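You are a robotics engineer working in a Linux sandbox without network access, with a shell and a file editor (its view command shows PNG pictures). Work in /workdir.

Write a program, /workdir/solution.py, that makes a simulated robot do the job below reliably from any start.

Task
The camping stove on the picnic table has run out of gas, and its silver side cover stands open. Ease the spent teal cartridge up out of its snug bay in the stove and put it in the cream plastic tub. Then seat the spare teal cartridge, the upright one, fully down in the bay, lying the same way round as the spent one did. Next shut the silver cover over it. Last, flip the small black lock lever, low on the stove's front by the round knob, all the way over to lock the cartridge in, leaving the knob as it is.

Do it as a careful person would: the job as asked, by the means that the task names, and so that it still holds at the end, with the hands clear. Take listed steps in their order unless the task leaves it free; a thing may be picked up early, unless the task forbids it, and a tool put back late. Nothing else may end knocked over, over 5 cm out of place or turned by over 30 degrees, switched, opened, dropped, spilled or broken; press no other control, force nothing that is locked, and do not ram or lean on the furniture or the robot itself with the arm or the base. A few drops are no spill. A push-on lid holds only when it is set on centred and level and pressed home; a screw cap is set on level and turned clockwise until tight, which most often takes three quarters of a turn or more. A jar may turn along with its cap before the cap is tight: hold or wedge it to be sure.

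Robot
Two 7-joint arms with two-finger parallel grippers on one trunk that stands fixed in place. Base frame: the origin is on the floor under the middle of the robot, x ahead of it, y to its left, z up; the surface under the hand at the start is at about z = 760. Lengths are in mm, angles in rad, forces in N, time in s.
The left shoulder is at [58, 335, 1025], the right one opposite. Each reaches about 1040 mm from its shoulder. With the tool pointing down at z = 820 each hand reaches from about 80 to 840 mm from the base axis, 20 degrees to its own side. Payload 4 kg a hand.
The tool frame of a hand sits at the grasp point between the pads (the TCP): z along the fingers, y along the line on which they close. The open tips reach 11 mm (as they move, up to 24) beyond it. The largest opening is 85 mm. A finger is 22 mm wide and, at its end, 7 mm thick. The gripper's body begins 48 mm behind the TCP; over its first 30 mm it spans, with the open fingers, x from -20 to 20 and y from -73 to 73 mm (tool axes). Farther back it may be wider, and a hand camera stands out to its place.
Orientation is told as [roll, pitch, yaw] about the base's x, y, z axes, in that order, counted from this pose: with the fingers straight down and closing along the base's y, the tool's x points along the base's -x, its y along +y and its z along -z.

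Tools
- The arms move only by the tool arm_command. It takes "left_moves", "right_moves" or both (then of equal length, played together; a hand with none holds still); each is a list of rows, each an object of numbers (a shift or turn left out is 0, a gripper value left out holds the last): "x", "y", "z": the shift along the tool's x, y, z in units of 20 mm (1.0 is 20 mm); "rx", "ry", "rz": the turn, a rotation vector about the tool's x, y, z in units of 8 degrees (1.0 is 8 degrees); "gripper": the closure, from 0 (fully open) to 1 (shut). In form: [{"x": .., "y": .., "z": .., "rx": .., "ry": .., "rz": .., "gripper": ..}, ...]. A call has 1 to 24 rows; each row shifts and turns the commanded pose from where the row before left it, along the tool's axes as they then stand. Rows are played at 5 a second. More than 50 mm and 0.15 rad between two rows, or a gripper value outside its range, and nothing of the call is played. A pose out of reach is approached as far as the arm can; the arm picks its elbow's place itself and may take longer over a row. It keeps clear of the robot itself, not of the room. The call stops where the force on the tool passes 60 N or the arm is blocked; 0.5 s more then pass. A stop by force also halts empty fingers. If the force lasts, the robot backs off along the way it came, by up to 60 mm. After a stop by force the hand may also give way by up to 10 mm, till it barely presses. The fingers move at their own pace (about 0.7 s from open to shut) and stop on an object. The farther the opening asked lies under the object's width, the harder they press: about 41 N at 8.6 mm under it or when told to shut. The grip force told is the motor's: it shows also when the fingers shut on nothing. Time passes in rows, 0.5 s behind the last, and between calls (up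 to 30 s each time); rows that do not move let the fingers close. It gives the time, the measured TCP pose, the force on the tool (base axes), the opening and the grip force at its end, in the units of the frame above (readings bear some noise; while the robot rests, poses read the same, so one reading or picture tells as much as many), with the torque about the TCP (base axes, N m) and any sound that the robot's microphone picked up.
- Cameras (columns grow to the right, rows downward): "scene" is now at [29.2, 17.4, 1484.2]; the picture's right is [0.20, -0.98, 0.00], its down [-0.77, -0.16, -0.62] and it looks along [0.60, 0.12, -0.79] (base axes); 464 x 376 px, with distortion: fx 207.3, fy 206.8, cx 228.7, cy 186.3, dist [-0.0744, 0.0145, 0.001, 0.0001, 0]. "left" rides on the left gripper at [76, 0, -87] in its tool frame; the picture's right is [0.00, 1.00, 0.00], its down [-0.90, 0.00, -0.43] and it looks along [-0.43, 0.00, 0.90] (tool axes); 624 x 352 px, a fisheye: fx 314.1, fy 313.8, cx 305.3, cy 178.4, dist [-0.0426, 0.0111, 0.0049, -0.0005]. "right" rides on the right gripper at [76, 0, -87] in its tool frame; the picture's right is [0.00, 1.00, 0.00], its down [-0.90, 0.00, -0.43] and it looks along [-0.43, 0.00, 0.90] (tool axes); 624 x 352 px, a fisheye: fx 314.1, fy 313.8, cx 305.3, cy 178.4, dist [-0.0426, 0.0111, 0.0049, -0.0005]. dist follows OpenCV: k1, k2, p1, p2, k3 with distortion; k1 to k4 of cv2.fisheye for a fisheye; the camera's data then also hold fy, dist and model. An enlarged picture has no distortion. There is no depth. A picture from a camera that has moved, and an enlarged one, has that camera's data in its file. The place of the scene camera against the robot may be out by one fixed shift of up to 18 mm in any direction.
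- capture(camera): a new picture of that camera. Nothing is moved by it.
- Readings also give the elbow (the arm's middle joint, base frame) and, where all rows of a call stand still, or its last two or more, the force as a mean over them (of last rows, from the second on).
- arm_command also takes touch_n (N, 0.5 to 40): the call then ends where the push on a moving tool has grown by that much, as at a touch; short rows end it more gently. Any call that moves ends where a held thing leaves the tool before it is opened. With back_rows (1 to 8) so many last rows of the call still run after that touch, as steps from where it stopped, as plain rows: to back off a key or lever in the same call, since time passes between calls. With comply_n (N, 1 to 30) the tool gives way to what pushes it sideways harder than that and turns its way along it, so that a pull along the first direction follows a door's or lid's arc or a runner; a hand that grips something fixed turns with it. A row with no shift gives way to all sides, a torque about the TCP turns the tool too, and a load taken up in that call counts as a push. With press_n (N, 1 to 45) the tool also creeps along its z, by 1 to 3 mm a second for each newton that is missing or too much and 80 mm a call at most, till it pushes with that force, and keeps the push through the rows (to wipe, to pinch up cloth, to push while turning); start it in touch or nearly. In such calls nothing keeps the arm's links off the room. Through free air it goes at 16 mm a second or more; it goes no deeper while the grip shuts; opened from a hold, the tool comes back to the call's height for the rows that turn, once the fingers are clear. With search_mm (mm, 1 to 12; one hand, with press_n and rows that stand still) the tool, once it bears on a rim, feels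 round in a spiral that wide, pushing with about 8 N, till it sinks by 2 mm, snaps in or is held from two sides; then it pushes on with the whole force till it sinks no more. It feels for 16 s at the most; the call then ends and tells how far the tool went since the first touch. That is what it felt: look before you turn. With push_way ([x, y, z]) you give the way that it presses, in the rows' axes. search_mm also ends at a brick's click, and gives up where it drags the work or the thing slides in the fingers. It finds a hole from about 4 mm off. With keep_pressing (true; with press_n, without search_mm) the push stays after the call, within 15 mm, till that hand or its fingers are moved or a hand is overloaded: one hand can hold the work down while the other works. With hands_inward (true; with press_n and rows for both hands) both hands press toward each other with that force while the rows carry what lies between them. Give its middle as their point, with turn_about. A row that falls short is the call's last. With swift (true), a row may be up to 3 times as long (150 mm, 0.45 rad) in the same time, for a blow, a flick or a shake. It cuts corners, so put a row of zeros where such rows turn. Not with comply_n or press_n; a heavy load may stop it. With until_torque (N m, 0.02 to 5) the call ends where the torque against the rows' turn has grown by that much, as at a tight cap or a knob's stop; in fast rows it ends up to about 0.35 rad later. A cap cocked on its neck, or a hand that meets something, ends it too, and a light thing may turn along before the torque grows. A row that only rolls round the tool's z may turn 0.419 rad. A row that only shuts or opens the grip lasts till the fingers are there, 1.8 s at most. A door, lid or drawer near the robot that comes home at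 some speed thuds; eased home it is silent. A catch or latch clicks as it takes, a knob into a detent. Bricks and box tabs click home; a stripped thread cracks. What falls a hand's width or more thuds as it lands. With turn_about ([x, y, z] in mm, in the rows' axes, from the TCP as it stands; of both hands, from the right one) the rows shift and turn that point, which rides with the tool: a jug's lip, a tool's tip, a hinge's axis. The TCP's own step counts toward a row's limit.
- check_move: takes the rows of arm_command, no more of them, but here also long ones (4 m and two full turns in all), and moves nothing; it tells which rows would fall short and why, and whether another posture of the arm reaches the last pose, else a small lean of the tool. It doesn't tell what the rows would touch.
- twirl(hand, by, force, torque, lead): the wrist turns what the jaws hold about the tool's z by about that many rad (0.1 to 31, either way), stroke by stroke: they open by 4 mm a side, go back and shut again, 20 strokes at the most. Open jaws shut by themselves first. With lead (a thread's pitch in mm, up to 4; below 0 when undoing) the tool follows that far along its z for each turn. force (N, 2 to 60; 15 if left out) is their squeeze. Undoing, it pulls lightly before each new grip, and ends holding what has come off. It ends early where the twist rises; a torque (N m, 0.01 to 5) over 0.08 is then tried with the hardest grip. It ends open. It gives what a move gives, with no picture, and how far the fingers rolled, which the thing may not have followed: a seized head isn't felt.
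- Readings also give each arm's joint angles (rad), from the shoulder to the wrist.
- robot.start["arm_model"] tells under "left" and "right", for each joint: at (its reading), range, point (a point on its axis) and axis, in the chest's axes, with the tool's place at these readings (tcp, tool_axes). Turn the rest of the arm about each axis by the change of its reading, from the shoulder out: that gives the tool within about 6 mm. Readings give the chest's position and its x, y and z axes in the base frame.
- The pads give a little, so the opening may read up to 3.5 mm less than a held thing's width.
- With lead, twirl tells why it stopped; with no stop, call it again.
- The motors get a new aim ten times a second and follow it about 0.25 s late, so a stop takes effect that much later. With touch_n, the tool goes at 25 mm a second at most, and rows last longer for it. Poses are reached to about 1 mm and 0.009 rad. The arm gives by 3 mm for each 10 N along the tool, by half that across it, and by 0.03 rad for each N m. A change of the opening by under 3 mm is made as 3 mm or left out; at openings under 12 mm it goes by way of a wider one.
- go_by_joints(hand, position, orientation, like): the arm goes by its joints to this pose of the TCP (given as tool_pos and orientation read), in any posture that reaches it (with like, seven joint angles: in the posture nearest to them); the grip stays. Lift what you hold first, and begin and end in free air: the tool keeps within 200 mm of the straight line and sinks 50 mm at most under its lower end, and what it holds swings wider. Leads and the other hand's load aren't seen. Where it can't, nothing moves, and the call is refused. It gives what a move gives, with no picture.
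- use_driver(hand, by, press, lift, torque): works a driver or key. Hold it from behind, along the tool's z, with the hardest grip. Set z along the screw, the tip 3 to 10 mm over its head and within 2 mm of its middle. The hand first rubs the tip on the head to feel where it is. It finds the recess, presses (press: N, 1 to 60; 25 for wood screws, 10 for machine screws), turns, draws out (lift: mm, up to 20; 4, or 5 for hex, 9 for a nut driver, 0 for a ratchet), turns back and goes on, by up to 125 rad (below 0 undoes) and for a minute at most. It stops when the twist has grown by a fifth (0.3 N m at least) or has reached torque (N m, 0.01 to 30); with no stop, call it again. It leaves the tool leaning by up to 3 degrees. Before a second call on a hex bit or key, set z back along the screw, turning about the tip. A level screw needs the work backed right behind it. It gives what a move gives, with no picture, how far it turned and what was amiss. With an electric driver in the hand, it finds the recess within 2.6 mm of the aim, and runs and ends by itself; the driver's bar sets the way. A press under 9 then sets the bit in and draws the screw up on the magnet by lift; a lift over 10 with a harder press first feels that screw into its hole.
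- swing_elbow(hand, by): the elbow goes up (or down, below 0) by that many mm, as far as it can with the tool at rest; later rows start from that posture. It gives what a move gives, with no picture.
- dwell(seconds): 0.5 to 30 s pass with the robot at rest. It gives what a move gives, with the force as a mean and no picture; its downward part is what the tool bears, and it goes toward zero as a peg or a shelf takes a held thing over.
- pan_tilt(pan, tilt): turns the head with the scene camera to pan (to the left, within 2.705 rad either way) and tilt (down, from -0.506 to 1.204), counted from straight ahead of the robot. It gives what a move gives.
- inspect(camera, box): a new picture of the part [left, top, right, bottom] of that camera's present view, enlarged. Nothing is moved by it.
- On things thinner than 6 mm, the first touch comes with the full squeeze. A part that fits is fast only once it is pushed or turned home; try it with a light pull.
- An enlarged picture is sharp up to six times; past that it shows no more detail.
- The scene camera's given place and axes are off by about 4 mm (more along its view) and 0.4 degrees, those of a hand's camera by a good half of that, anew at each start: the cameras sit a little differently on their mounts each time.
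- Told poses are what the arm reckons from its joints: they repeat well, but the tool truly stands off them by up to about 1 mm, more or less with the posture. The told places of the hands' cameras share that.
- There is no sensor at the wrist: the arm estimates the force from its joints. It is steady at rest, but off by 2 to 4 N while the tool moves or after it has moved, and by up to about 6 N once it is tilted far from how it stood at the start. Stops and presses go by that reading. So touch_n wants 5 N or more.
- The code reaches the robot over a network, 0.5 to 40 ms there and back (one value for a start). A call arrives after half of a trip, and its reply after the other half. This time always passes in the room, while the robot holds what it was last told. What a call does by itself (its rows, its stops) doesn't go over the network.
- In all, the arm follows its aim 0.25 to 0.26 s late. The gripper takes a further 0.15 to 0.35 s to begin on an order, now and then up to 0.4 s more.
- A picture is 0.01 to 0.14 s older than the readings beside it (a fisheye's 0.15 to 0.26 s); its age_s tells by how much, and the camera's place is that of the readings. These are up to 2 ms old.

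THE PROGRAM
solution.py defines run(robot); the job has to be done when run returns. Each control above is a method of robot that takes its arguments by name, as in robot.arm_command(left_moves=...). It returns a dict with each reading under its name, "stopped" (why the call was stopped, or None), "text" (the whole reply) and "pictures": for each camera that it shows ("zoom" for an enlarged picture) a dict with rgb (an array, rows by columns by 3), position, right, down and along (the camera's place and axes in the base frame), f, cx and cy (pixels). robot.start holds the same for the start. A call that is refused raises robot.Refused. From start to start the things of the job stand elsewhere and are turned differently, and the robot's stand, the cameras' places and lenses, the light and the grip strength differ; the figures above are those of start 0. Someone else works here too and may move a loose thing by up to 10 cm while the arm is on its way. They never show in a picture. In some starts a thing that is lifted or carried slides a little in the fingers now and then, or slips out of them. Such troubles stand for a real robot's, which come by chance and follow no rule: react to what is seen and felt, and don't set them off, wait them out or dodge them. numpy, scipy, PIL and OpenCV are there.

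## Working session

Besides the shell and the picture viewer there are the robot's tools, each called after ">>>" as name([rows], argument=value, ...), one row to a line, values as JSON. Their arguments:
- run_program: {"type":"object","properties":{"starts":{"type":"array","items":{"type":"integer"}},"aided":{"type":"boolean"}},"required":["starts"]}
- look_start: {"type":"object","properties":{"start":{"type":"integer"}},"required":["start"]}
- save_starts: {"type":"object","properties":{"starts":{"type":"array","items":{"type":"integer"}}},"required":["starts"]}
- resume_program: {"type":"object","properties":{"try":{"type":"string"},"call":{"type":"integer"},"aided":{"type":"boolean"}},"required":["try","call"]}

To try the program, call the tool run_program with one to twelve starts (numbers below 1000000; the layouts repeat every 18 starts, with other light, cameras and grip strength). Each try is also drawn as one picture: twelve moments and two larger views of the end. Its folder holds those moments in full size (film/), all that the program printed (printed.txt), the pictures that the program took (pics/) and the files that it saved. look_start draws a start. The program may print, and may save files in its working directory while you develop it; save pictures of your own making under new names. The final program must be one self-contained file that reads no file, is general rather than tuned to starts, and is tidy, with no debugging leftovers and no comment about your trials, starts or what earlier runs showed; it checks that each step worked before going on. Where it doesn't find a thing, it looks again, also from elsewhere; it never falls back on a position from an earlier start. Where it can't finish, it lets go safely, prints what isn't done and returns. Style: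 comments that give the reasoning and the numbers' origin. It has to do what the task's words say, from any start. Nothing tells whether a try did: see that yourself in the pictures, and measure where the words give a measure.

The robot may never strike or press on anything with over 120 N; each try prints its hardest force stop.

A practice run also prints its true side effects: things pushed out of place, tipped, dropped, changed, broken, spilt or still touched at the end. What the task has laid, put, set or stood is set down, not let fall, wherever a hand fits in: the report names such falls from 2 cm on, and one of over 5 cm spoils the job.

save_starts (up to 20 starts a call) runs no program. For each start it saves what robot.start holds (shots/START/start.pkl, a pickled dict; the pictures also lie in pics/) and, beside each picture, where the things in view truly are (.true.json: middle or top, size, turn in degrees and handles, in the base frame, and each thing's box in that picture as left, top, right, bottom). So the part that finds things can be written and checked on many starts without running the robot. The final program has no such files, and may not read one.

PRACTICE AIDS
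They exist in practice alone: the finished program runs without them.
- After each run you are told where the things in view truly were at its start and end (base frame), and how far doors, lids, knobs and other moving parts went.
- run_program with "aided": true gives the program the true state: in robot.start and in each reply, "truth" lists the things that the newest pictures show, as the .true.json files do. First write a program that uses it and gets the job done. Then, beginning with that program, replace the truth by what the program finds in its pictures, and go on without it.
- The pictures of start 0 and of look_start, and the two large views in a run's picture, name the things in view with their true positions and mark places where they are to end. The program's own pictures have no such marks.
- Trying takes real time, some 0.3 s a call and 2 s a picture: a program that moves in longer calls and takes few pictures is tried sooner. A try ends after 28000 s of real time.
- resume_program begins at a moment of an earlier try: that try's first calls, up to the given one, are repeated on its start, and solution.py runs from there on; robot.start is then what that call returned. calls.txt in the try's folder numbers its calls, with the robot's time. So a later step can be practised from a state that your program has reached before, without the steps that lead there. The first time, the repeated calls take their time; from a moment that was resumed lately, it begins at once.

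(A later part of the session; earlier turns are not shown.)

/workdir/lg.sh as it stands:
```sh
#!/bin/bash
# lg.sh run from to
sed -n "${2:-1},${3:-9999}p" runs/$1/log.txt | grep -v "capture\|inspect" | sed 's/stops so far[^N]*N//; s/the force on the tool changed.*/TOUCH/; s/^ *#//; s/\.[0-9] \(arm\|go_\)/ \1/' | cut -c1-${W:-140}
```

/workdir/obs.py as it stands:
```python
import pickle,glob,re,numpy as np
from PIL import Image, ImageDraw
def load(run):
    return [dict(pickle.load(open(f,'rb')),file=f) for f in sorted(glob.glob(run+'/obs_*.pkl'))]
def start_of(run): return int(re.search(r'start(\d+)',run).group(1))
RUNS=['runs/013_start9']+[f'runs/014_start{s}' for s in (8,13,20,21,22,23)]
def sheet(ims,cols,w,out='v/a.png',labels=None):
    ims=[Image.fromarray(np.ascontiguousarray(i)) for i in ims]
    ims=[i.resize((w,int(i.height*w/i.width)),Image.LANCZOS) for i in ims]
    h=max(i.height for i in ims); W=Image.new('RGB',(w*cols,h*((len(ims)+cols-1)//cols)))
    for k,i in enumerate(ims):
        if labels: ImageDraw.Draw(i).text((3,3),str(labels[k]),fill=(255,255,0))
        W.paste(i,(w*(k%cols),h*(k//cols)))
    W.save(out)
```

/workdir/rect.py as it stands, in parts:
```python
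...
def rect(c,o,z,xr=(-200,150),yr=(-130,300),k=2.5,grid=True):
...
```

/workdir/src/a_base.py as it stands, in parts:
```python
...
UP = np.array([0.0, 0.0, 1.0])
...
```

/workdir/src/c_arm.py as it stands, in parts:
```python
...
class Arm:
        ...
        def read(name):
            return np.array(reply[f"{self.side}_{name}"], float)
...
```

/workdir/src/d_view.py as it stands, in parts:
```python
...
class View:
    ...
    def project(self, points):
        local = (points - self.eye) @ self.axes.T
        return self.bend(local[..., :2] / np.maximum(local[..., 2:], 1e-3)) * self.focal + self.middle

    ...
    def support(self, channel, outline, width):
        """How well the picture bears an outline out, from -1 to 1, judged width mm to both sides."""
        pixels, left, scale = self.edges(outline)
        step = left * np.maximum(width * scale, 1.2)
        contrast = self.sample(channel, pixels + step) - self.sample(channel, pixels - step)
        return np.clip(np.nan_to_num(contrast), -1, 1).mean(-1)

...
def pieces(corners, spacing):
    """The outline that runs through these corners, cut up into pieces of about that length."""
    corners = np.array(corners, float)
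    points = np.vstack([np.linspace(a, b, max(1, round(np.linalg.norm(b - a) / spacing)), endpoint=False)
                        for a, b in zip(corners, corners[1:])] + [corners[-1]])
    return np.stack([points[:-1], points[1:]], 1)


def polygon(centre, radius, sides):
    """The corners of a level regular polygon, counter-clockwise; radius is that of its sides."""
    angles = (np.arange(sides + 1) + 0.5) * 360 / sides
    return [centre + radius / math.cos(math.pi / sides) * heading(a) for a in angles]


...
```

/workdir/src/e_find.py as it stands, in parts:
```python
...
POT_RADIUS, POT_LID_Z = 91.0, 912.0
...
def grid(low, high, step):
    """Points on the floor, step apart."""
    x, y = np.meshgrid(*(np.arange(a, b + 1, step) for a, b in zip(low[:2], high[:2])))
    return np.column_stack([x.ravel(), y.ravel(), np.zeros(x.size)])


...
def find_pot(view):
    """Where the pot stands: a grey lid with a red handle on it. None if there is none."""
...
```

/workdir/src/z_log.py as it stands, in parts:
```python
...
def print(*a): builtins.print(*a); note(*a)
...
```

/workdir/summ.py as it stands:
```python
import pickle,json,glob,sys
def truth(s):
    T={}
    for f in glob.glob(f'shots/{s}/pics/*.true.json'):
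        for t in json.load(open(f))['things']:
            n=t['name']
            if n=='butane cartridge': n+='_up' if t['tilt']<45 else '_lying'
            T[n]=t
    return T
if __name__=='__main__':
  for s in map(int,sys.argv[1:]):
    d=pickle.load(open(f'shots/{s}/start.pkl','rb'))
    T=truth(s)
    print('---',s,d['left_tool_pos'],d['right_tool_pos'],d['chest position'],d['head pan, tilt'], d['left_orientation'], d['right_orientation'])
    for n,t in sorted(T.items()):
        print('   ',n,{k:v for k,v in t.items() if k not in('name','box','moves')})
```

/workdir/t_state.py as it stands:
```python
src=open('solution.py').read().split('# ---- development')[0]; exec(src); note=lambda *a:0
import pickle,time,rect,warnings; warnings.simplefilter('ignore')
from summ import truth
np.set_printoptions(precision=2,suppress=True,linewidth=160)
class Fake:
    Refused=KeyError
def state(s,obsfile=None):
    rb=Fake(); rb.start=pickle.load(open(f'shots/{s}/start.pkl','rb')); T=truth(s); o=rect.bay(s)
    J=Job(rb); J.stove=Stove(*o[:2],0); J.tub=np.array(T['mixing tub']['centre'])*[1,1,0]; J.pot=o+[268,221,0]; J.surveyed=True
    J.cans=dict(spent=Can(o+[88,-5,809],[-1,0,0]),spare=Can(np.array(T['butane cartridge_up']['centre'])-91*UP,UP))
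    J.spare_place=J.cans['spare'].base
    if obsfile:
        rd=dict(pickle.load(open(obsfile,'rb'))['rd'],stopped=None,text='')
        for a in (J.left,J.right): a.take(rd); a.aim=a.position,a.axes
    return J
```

>>> run_program(starts=[3,9,8,11,12,13,14,15,16,17,26,27], aided=true)

```text
start 3: the program ran to its end; ended at 201 s after 113 calls; force stops 0; side effects: none; picture: runs/025_start3/film.png
truly, at the start (base frame, mm): butane cartridge middle [454.0, -194.0, 809.0], turned -90.0 degrees; mixing tub middle [500.0, 493.0, 823.0], turned -138.0 degrees; butane cartridge middle [670.0, 304.0, 851.0], turned -38.0 degrees; cartridge bay top [457.0, -189.0, 776.0], turned -90.0 degrees; cartridge cover middle [458.0, -278.0, 847.0], turned to 115.0 degrees (shut 0.0, open 115.0); cartridge lock lever middle [289.0, -150.0, 802.0], turned to 0.0 degrees (shut 0.0, open 50.0); stove knob middle [294.0, -196.0, 816.0], turned to 0.0 degrees (shut 0.0, open 160.0); cartridge clamp middle [572.0, -189.0, 816.0], slid to 0.0 (shut 0.0, open 43.0); butane stove middle [443.0, -69.0, 807.0], turned -90.0 degrees; pot lid middle [725.0, 32.0, 927.0], turned -135.0 degrees
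truly, at the end (base frame, mm): butane cartridge middle [496.0, 492.0, 855.0], turned -12.0 degrees; mixing tub middle [500.0, 493.0, 823.0], turned -138.0 degrees; butane cartridge middle [435.0, -196.0, 809.0], turned -90.0 degrees; cartridge bay top [457.0, -189.0, 776.0], turned -90.0 degrees; cartridge cover middle [458.0, -188.0, 846.0], turned to -0.0 degrees (shut 0.0, open 115.0); cartridge lock lever middle [289.0, -150.0, 790.0], turned to 50.0 degrees (shut 0.0, open 50.0)
truly, parts that move: cartridge cover turns from 0 (shut) to 115 (open) degrees: 115 at the start, -0 to 115 on the way, -0 at the end; cartridge lock lever turns from 0 (shut) to 50 (open) degrees: 0 at the start, 0 to 50 on the way, 50 at the end; stove knob turns from 0 (shut) to 160 (open) degrees: 0 at the start, 0 to 0 on the way, 0 at the end; cartridge clamp slides from 0 (shut) to 43 (open) mm: 0 at the start, 0 to 43 on the way, 43 at the end
Done.

start 9: the program ran to its end; ended at 213 s after 119 calls; force stops 0; side effects: none; picture: runs/025_start9/film.png
truly, at the start (base frame, mm): butane cartridge middle [572.0, -191.0, 809.0], turned -90.0 degrees; mixing tub middle [625.0, 498.0, 823.0], turned 52.0 degrees; butane cartridge middle [767.0, 310.0, 851.0], turned 65.0 degrees; cartridge bay top [575.0, -186.0, 776.0], turned -90.0 degrees; cartridge cover middle [576.0, -275.0, 847.0], turned to 115.0 degrees (shut 0.0, open 115.0); cartridge lock lever middle [407.0, -147.0, 802.0], turned to 0.0 degrees (shut 0.0, open 50.0); stove knob middle [412.0, -193.0, 816.0], turned to 0.0 degrees (shut 0.0, open 160.0); butane stove middle [561.0, -66.0, 807.0], turned -90.0 degrees; cartridge clamp middle [690.0, -186.0, 816.0], slid to 0.0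 (shut 0.0, open 43.0)
truly, at the end (base frame, mm): butane cartridge middle [623.0, 493.0, 855.0], turned 48.0 degrees; mixing tub middle [625.0, 498.0, 823.0], turned 52.0 degrees; butane cartridge middle [554.0, -192.0, 809.0], turned -90.0 degrees; cartridge cover middle [576.0, -185.0, 846.0], turned to -0.0 degrees (shut 0.0, open 115.0); cartridge lock lever middle [407.0, -147.0, 790.0], turned to 50.0 degrees (shut 0.0, open 50.0)
truly, parts that move: cartridge cover turns from 0 (shut) to 115 (open) degrees: 115 at the start, -0 to 115 on the way, -0 at the end; cartridge lock lever turns from 0 (shut) to 50 (open) degrees: 0 at the start, 0 to 50 on the way, 50 at the end; stove knob turns from 0 (shut) to 160 (open) degrees: 0 at the start, 0 to 0 on the way, 0 at the end; cartridge clamp slides from 0 (shut) to 43 (open) mm: 0 at the start, 0 to 43 on the way, 43 at the end
Done.

start 8: the program ran to its end; ended at 225 s after 122 calls; force stops 0; side effects: none; picture: runs/025_start8/film.png
truly, at the start (base frame, mm): butane cartridge middle [454.0, 42.0, 809.0], turned -90.0 degrees; mixing tub middle [400.0, 588.0, 823.0], turned -22.0 degrees; butane cartridge middle [670.0, 513.0, 851.0], turned -70.0 degrees; cartridge bay top [457.0, 47.0, 776.0], turned -90.0 degrees; cartridge cover middle [458.0, -42.0, 847.0], turned to 115.0 degrees (shut 0.0, open 115.0); cartridge lock lever middle [289.0, 86.0, 802.0], turned to 0.0 degrees (shut 0.0, open 50.0); stove knob middle [294.0, 40.0, 816.0], turned to 0.0 degrees (shut 0.0, open 160.0); cartridge clamp middle [572.0, 47.0, 816.0], slid to 0.0 (shut 0.0, open 43.0); butane stove middle [443.0, 167.0, 807.0], turned -90.0 degrees; pot lid middle [725.0, 268.0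, 927.0], turned -135.0 degrees
truly, at the end (base frame, mm): butane cartridge middle [399.0, 589.0, 855.0], turned 33.0 degrees; mixing tub middle [400.0, 588.0, 823.0], turned -22.0 degrees; butane cartridge middle [435.0, 46.0, 809.0], turned 90.0 degrees; cartridge cover middle [458.0, 47.0, 846.0], turned to -0.0 degrees (shut 0.0, open 115.0); cartridge lock lever middle [289.0, 86.0, 790.0], turned to 50.0 degrees (shut 0.0, open 50.0)
truly, parts that move: cartridge cover turns from 0 (shut) to 115 (open) degrees: 115 at the start, -0 to 115 on the way, -0 at the end; cartridge lock lever turns from 0 (shut) to 50 (open) degrees: 0 at the start, 0 to 50 on the way, 50 at the end; stove knob turns from 0 (shut) to 160 (open) degrees: 0 at the start, 0 to 0 on the way, 0 at the end; cartridge clamp slides from 0 (shut) to 43 (open) mm: 0 at the start, 0 to 43 on the way, 43 at the end
Done.

start 11: the program ran to its end; ended at 202 s after 113 calls; force stops 0; side effects: camp pot was pushed out of place; picture: runs/025_start11/film.png
truly, at the start (base frame, mm): butane cartridge middle [554.0, -48.0, 809.0], turned -90.0 degrees; mixing tub middle [585.0, 481.0, 823.0], turned -138.0 degrees; butane cartridge middle [770.0, 423.0, 851.0], turned -70.0 degrees; cartridge bay top [557.0, -43.0, 776.0], turned -90.0 degrees; cartridge cover middle [558.0, -132.0, 847.0], turned to 115.0 degrees (shut 0.0, open 115.0); cartridge lock lever middle [389.0, -4.0, 802.0], turned to 0.0 degrees (shut 0.0, open 50.0); stove knob middle [394.0, -50.0, 816.0], turned to 0.0 degrees (shut 0.0, open 160.0); butane stove middle [543.0, 77.0, 807.0], turned -90.0 degrees; pot lid middle [825.0, 178.0, 927.0], turned -135.0 degrees; cartridge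 clamp middle [672.0, -43.0, 816.0], slid to 0.0 (shut 0.0, open 43.0)
truly, at the end (base frame, mm): butane cartridge middle [582.0, 478.0, 855.0], turned 5.0 degrees; mixing tub middle [585.0, 481.0, 823.0], turned -137.0 degrees; butane cartridge middle [536.0, -43.0, 809.0], turned 90.0 degrees; cartridge cover middle [558.0, -42.0, 846.0], turned to -0.0 degrees (shut 0.0, open 115.0); cartridge lock lever middle [389.0, -4.0, 790.0], turned to 50.0 degrees (shut 0.0, open 50.0)
truly, parts that move: cartridge cover turns from 0 (shut) to 115 (open) degrees: 115 at the start, -0 to 115 on the way, -0 at the end; cartridge lock lever turns from 0 (shut) to 50 (open) degrees: 0 at the start, 0 to 50 on the way, 50 at the end; stove knob turns from 0 (shut) to 160 (open) degrees: 0 at the start, 0 to 0 on the way, 0 at the end; cartridge clamp slides from 0 (shut) to 43 (open) mm: 0 at the start, 0 to 43 on the way, 43 at the end
Done.

start 12: the program ran to its end; ended at 93 s after 54 calls; force stops 0; side effects: cartridge was dropped, not set down; picture: runs/025_start12/film.png
truly, at the start (base frame, mm): butane cartridge middle [504.0, -5.0, 809.0], turned -90.0 degrees; mixing tub middle [499.0, 527.0, 823.0], turned -165.0 degrees; butane cartridge middle [720.0, 466.0, 851.0], turned -70.0 degrees; cartridge bay top [507.0, 0.0, 776.0], turned -90.0 degrees; cartridge cover middle [508.0, -89.0, 847.0], turned to 115.0 degrees (shut 0.0, open 115.0); cartridge lock lever middle [339.0, 39.0, 802.0], turned to 0.0 degrees (shut 0.0, open 50.0); stove knob middle [344.0, -7.0, 816.0], turned to 0.0 degrees (shut 0.0, open 160.0); cartridge clamp middle [622.0, 0.0, 816.0], slid to 0.0 (shut 0.0, open 43.0); butane stove middle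 [493.0, 120.0, 807.0], turned -90.0 degrees; pot lid middle [775.0, 221.0, 927.0], turned -135.0 degrees
truly, at the end (base frame, mm): butane cartridge middle [502.0, 347.0, 823.0], turned 43.0 degrees; mixing tub middle [499.0, 527.0, 823.0], turned -165.0 degrees; butane cartridge middle [720.0, 466.0, 851.0], turned -70.0 degrees; cartridge bay top [506.0, 5.0, 776.0], turned -90.0 degrees; cartridge cover middle [507.0, -84.0, 847.0], turned to 115.0 degrees (shut 0.0, open 115.0); cartridge lock lever middle [339.0, 45.0, 802.0], turned to 0.2 degrees (shut 0.0, open 50.0)
truly, parts that move: cartridge cover turns from 0 (shut) to 115 (open) degrees: 115 at the start, 115 to 115 on the way, 115 at the end; cartridge lock lever turns from 0 (shut) to 50 (open) degrees: 0 at the start, 0 to 0.2 on the way, 0.2 at the end; stove knob turns from 0 (shut) to 160 (open) degrees: 0 at the start, 0 to 0 on the way, 0 at the end; cartridge clamp slides from 0 (shut) to 43 (open) mm: 0 at the start, 0 to 0.1 on the way, 0.1 at the end
Setback: the cartridge slipped out of the left hand.
Setback: the left arm finds no free way.
Setback: the left arm finds no free way.
Setback: the left arm finds no free way.
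Setback: the left arm finds no free way.
Setback: the left arm finds no free way.
Setback: the left arm finds no free way.
Not done: put the spent cartridge in the tub; seat the spare cartridge; shut the cover; flip the lock lever.

start 13: the program ran to its end; ended at 208 s after 117 calls; force stops 0; side effects: none; picture: runs/025_start13/film.png
truly, at the start (base frame, mm): butane cartridge middle [541.0, -141.0, 809.0], turned -90.0 degrees; mixing tub middle [542.0, 252.0, 823.0], turned -179.0 degrees; butane cartridge middle [741.0, 370.0, 851.0], turned -26.0 degrees; cartridge bay top [544.0, -136.0, 776.0], turned -90.0 degrees; cartridge cover middle [545.0, -225.0, 847.0], turned to 115.0 degrees (shut 0.0, open 115.0); cartridge lock lever middle [376.0, -97.0, 802.0], turned to 0.0 degrees (shut 0.0, open 50.0); stove knob middle [381.0, -143.0, 816.0], turned to 0.0 degrees (shut 0.0, open 160.0); cartridge clamp middle [659.0, -136.0, 816.0], slid to 0.0 (shut 0.0, open 43.0); butane stove middle [530.0, -16.0, 807.0], turned -90.0 degrees
truly, at the end (base frame, mm): butane cartridge middle [542.0, 251.0, 855.0], turned -38.0 degrees; mixing tub middle [542.0, 252.0, 823.0], turned -179.0 degrees; butane cartridge middle [522.0, -136.0, 809.0], turned -90.0 degrees; cartridge cover middle [545.0, -135.0, 846.0], turned to -0.0 degrees (shut 0.0, open 115.0); cartridge lock lever middle [376.0, -97.0, 790.0], turned to 50.0 degrees (shut 0.0, open 50.0)
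truly, parts that move: cartridge cover turns from 0 (shut) to 115 (open) degrees: 115 at the start, -0 to 115 on the way, -0 at the end; cartridge lock lever turns from 0 (shut) to 50 (open) degrees: 0 at the start, 0 to 50 on the way, 50 at the end; stove knob turns from 0 (shut) to 160 (open) degrees: 0 at the start, 0 to 0 on the way, 0 at the end; cartridge clamp slides from 0 (shut) to 43 (open) mm: 0 at the start, 0 to 43 on the way, 43 at the end
Done.

start 14: the program ran to its end; ended at 212 s after 115 calls; force stops 0; side effects: none; picture: runs/025_start14/film.png
truly, at the start (base frame, mm): butane cartridge middle [504.0, 34.0, 809.0], turned -90.0 degrees; mixing tub middle [495.0, 592.0, 823.0], turned 168.0 degrees; butane cartridge middle [720.0, 505.0, 851.0], turned -70.0 degrees; cartridge cover middle [508.0, -50.0, 847.0], turned to 115.0 degrees (shut 0.0, open 115.0); cartridge lock lever middle [339.0, 78.0, 802.0], turned to 0.0 degrees (shut 0.0, open 50.0); stove knob middle [344.0, 32.0, 816.0], turned to 0.0 degrees (shut 0.0, open 160.0); cartridge clamp middle [622.0, 39.0, 816.0], slid to 0.0 (shut 0.0, open 43.0); butane stove middle [493.0, 159.0, 807.0], turned -90.0 degrees
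truly, at the end (base frame, mm): butane cartridge middle [494.0, 588.0, 855.0], turned 35.0 degrees; mixing tub middle [495.0, 592.0, 823.0], turned 168.0 degrees; butane cartridge middle [487.0, 38.0, 809.0], turned 90.0 degrees; cartridge cover middle [508.0, 40.0, 846.0], turned to -0.0 degrees (shut 0.0, open 115.0); cartridge lock lever middle [339.0, 78.0, 790.0], turned to 50.0 degrees (shut 0.0, open 50.0)
truly, parts that move: cartridge cover turns from 0 (shut) to 115 (open) degrees: 115 at the start, -0 to 115 on the way, -0 at the end; cartridge lock lever turns from 0 (shut) to 50 (open) degrees: 0 at the start, 0 to 50 on the way, 50 at the end; stove knob turns from 0 (shut) to 160 (open) degrees: 0 at the start, 0 to 0 on the way, 0 at the end; cartridge clamp slides from 0 (shut) to 43 (open) mm: 0 at the start, 0 to 43 on the way, 43 at the end
Done.

start 15: the program ran to its end; ended at 202 s after 112 calls; force stops 0; side effects: none; picture: runs/025_start15/film.png
truly, at the start (base frame, mm): butane cartridge middle [504.0, -75.0, 809.0], turned -90.0 degrees; mixing tub middle [484.0, 381.0, 823.0], turned 32.0 degrees; butane cartridge middle [720.0, 396.0, 851.0], turned -70.0 degrees; cartridge bay top [507.0, -70.0, 776.0], turned -90.0 degrees; cartridge cover middle [508.0, -159.0, 847.0], turned to 115.0 degrees (shut 0.0, open 115.0); cartridge lock lever middle [339.0, -31.0, 802.0], turned to 0.0 degrees (shut 0.0, open 50.0); stove knob middle [344.0, -77.0, 816.0], turned to 0.0 degrees (shut 0.0, open 160.0); butane stove middle [493.0, 50.0, 807.0], turned -90.0 degrees; pot lid middle [775.0, 151.0, 927.0], turned -135.0 degrees; cartridge clamp middle [622.0, -70.0, 816.0], slid to 0.0 (shut 0.0, open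 43.0)
truly, at the end (base frame, mm): butane cartridge middle [485.0, 386.0, 855.0], turned -27.0 degrees; mixing tub middle [484.0, 381.0, 823.0], turned 32.0 degrees; butane cartridge middle [485.0, -70.0, 809.0], turned 90.0 degrees; cartridge bay top [507.0, -70.0, 776.0], turned -90.0 degrees; cartridge cover middle [508.0, -70.0, 846.0], turned to -0.0 degrees (shut 0.0, open 115.0); cartridge lock lever middle [339.0, -31.0, 790.0], turned to 50.0 degrees (shut 0.0, open 50.0)
truly, parts that move: cartridge cover turns from 0 (shut) to 115 (open) degrees: 115 at the start, -0 to 115 on the way, -0 at the end; cartridge lock lever turns from 0 (shut) to 50 (open) degrees: 0 at the start, 0 to 50 on the way, 50 at the end; stove knob turns from 0 (shut) to 160 (open) degrees: 0 at the start, 0 to 0 on the way, 0 at the end; cartridge clamp slides from 0 (shut) to 43 (open) mm: 0 at the start, 0 to 43 on the way, 43 at the end
Done.

start 16: the program ran to its end; ended at 226 s after 129 calls; force stops 0; side effects: none; picture: runs/025_start16/film.png
truly, at the start (base frame, mm): butane cartridge middle [554.0, -13.0, 809.0], turned -90.0 degrees; mixing tub middle [549.0, 407.0, 823.0], turned 38.0 degrees; butane cartridge middle [744.0, 434.0, 851.0], turned 173.0 degrees; cartridge bay top [557.0, -8.0, 776.0], turned -90.0 degrees; cartridge cover middle [558.0, -97.0, 847.0], turned to 115.0 degrees (shut 0.0, open 115.0); cartridge lock lever middle [389.0, 31.0, 802.0], turned to 0.0 degrees (shut 0.0, open 50.0); stove knob middle [394.0, -15.0, 816.0], turned to 0.0 degrees (shut 0.0, open 160.0); butane stove middle [543.0, 112.0, 807.0], turned -90.0 degrees; pot lid middle [825.0, 213.0, 927.0], turned -135.0 degrees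; cartridge clamp middle [672.0, -8.0, 816.0], slid to 0.0 (shut 0.0, open 43.0)
truly, at the end (base frame, mm): butane cartridge middle [548.0, 411.0, 855.0], turned 17.0 degrees; mixing tub middle [549.0, 407.0, 823.0], turned 38.0 degrees; butane cartridge middle [537.0, -8.0, 809.0], turned 90.0 degrees; cartridge cover middle [559.0, -12.0, 846.0], turned to -0.0 degrees (shut 0.0, open 115.0)
truly, parts that move: cartridge cover turns from 0 (shut) to 115 (open) degrees: 115 at the start, -0 to 115 on the way, -0 at the end; cartridge lock lever turns from 0 (shut) to 50 (open) degrees: 0 at the start, 0 to 50 on the way, 50 at the end; stove knob turns from 0 (shut) to 160 (open) degrees: 0 at the start, 0 to 0 on the way, 0 at the end; cartridge clamp slides from 0 (shut) to 43 (open) mm: 0 at the start, 0 to 43 on the way, 43 at the end
Setback: the cartridge slipped out of the left hand.
Done.

start 17: the program ran to its end; ended at 203 s after 113 calls; force stops 0; side effects: none; picture: runs/025_start17/film.png
truly, at the start (base frame, mm): butane cartridge middle [504.0, -74.0, 809.0], turned -90.0 degrees; mixing tub middle [548.0, 490.0, 823.0], turned -95.0 degrees; butane cartridge middle [736.0, 369.0, 851.0], turned 95.0 degrees; cartridge bay top [507.0, -69.0, 776.0], turned -90.0 degrees; cartridge cover middle [508.0, -158.0, 847.0], turned to 115.0 degrees (shut 0.0, open 115.0); cartridge lock lever middle [339.0, -30.0, 802.0], turned to 0.0 degrees (shut 0.0, open 50.0); stove knob middle [344.0, -76.0, 816.0], turned to 0.0 degrees (shut 0.0, open 160.0); cartridge clamp middle [622.0, -69.0, 816.0], slid to 0.0 (shut 0.0, open 43.0); butane stove middle [493.0, 51.0, 807.0], turned -90.0 degrees; pot lid middle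 [775.0, 152.0, 927.0], turned -135.0 degrees; camp pot middle [775.0, 152.0, 835.0], turned -45.0 degrees
truly, at the end (base frame, mm): butane cartridge middle [547.0, 493.0, 855.0], turned 3.0 degrees; mixing tub middle [548.0, 490.0, 823.0], turned -95.0 degrees; butane cartridge middle [486.0, -64.0, 809.0], turned -90.0 degrees; cartridge cover middle [508.0, -68.0, 846.0], turned to -0.0 degrees (shut 0.0, open 115.0); cartridge lock lever middle [339.0, -30.0, 790.0], turned to 50.0 degrees (shut 0.0, open 50.0)
truly, parts that move: cartridge cover turns from 0 (shut) to 115 (open) degrees: 115 at the start, -0 to 115 on the way, -0 at the end; cartridge lock lever turns from 0 (shut) to 50 (open) degrees: 0 at the start, 0 to 50 on the way, 50 at the end; stove knob turns from 0 (shut) to 160 (open) degrees: 0 at the start, 0 to 0 on the way, 0 at the end; cartridge clamp slides from 0 (shut) to 43 (open) mm: 0 at the start, 0 to 43 on the way, 43 at the end
Done.

start 26: the program ran to its end; ended at 216 s after 117 calls; force stops 0; side effects: none; picture: runs/025_start26/film.png
truly, at the start (base frame, mm): butane cartridge middle [454.0, 42.0, 809.0], turned -90.0 degrees; mixing tub middle [400.0, 588.0, 823.0], turned -22.0 degrees; butane cartridge middle [670.0, 513.0, 851.0], turned -70.0 degrees; cartridge bay top [457.0, 47.0, 776.0], turned -90.0 degrees; cartridge cover middle [458.0, -42.0, 847.0], turned to 115.0 degrees (shut 0.0, open 115.0); cartridge lock lever middle [289.0, 86.0, 802.0], turned to 0.0 degrees (shut 0.0, open 50.0); stove knob middle [294.0, 40.0, 816.0], turned to 0.0 degrees (shut 0.0, open 160.0); cartridge clamp middle [572.0, 47.0, 816.0], slid to 0.0 (shut 0.0, open 43.0); butane stove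 middle [443.0, 167.0, 807.0], turned -90.0 degrees
truly, at the end (base frame, mm): butane cartridge middle [403.0, 590.0, 855.0], turned 169.0 degrees; mixing tub middle [400.0, 588.0, 823.0], turned -22.0 degrees; butane cartridge middle [435.0, 44.0, 809.0], turned 90.0 degrees; cartridge cover middle [458.0, 48.0, 846.0], turned to -0.0 degrees (shut 0.0, open 115.0); cartridge lock lever middle [289.0, 86.0, 790.0], turned to 50.0 degrees (shut 0.0, open 50.0)
truly, parts that move: cartridge cover turns from 0 (shut) to 115 (open) degrees: 115 at the start, -0 to 115 on the way, -0 at the end; cartridge lock lever turns from 0 (shut) to 50 (open) degrees: 0 at the start, 0 to 50 on the way, 50 at the end; stove knob turns from 0 (shut) to 160 (open) degrees: 0 at the start, 0 to 0 on the way, 0 at the end; cartridge clamp slides from 0 (shut) to 43 (open) mm: 0 at the start, 0 to 43 on the way, 43 at the end
Done.

start 27: the program ran to its end; ended at 212 s after 114 calls; force stops 0; side effects: none; picture: runs/025_start27/film.png
truly, at the start (base frame, mm): butane cartridge middle [572.0, -191.0, 809.0], turned -90.0 degrees; mixing tub middle [625.0, 498.0, 823.0], turned 52.0 degrees; butane cartridge middle [767.0, 310.0, 851.0], turned 65.0 degrees; cartridge bay top [575.0, -186.0, 776.0], turned -90.0 degrees; cartridge cover middle [576.0, -275.0, 847.0], turned to 115.0 degrees (shut 0.0, open 115.0); cartridge lock lever middle [407.0, -147.0, 802.0], turned to 0.0 degrees (shut 0.0, open 50.0); stove knob middle [412.0, -193.0, 816.0], turned to 0.0 degrees (shut 0.0, open 160.0); butane stove middle [561.0, -66.0, 807.0], turned -90.0 degrees; cartridge clamp middle [690.0, -186.0, 816.0], slid to 0.0 (shut 0.0, open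 43.0)
truly, at the end (base frame, mm): butane cartridge middle [621.0, 494.0, 855.0], turned 51.0 degrees; mixing tub middle [625.0, 498.0, 823.0], turned 52.0 degrees; butane cartridge middle [554.0, -187.0, 809.0], turned -90.0 degrees; cartridge cover middle [576.0, -185.0, 846.0], turned to -0.0 degrees (shut 0.0, open 115.0); cartridge lock lever middle [407.0, -147.0, 790.0], turned to 50.0 degrees (shut 0.0, open 50.0)
truly, parts that move: cartridge cover turns from 0 (shut) to 115 (open) degrees: 115 at the start, -0 to 115 on the way, -0 at the end; cartridge lock lever turns from 0 (shut) to 50 (open) degrees: 0 at the start, 0 to 50 on the way, 50 at the end; stove knob turns from 0 (shut) to 160 (open) degrees: 0 at the start, 0 to 0 on the way, 0 at the end; cartridge clamp slides from 0 (shut) to 43 (open) mm: 0 at the start, 0 to 43 on the way, 43 at the end
Done.
```

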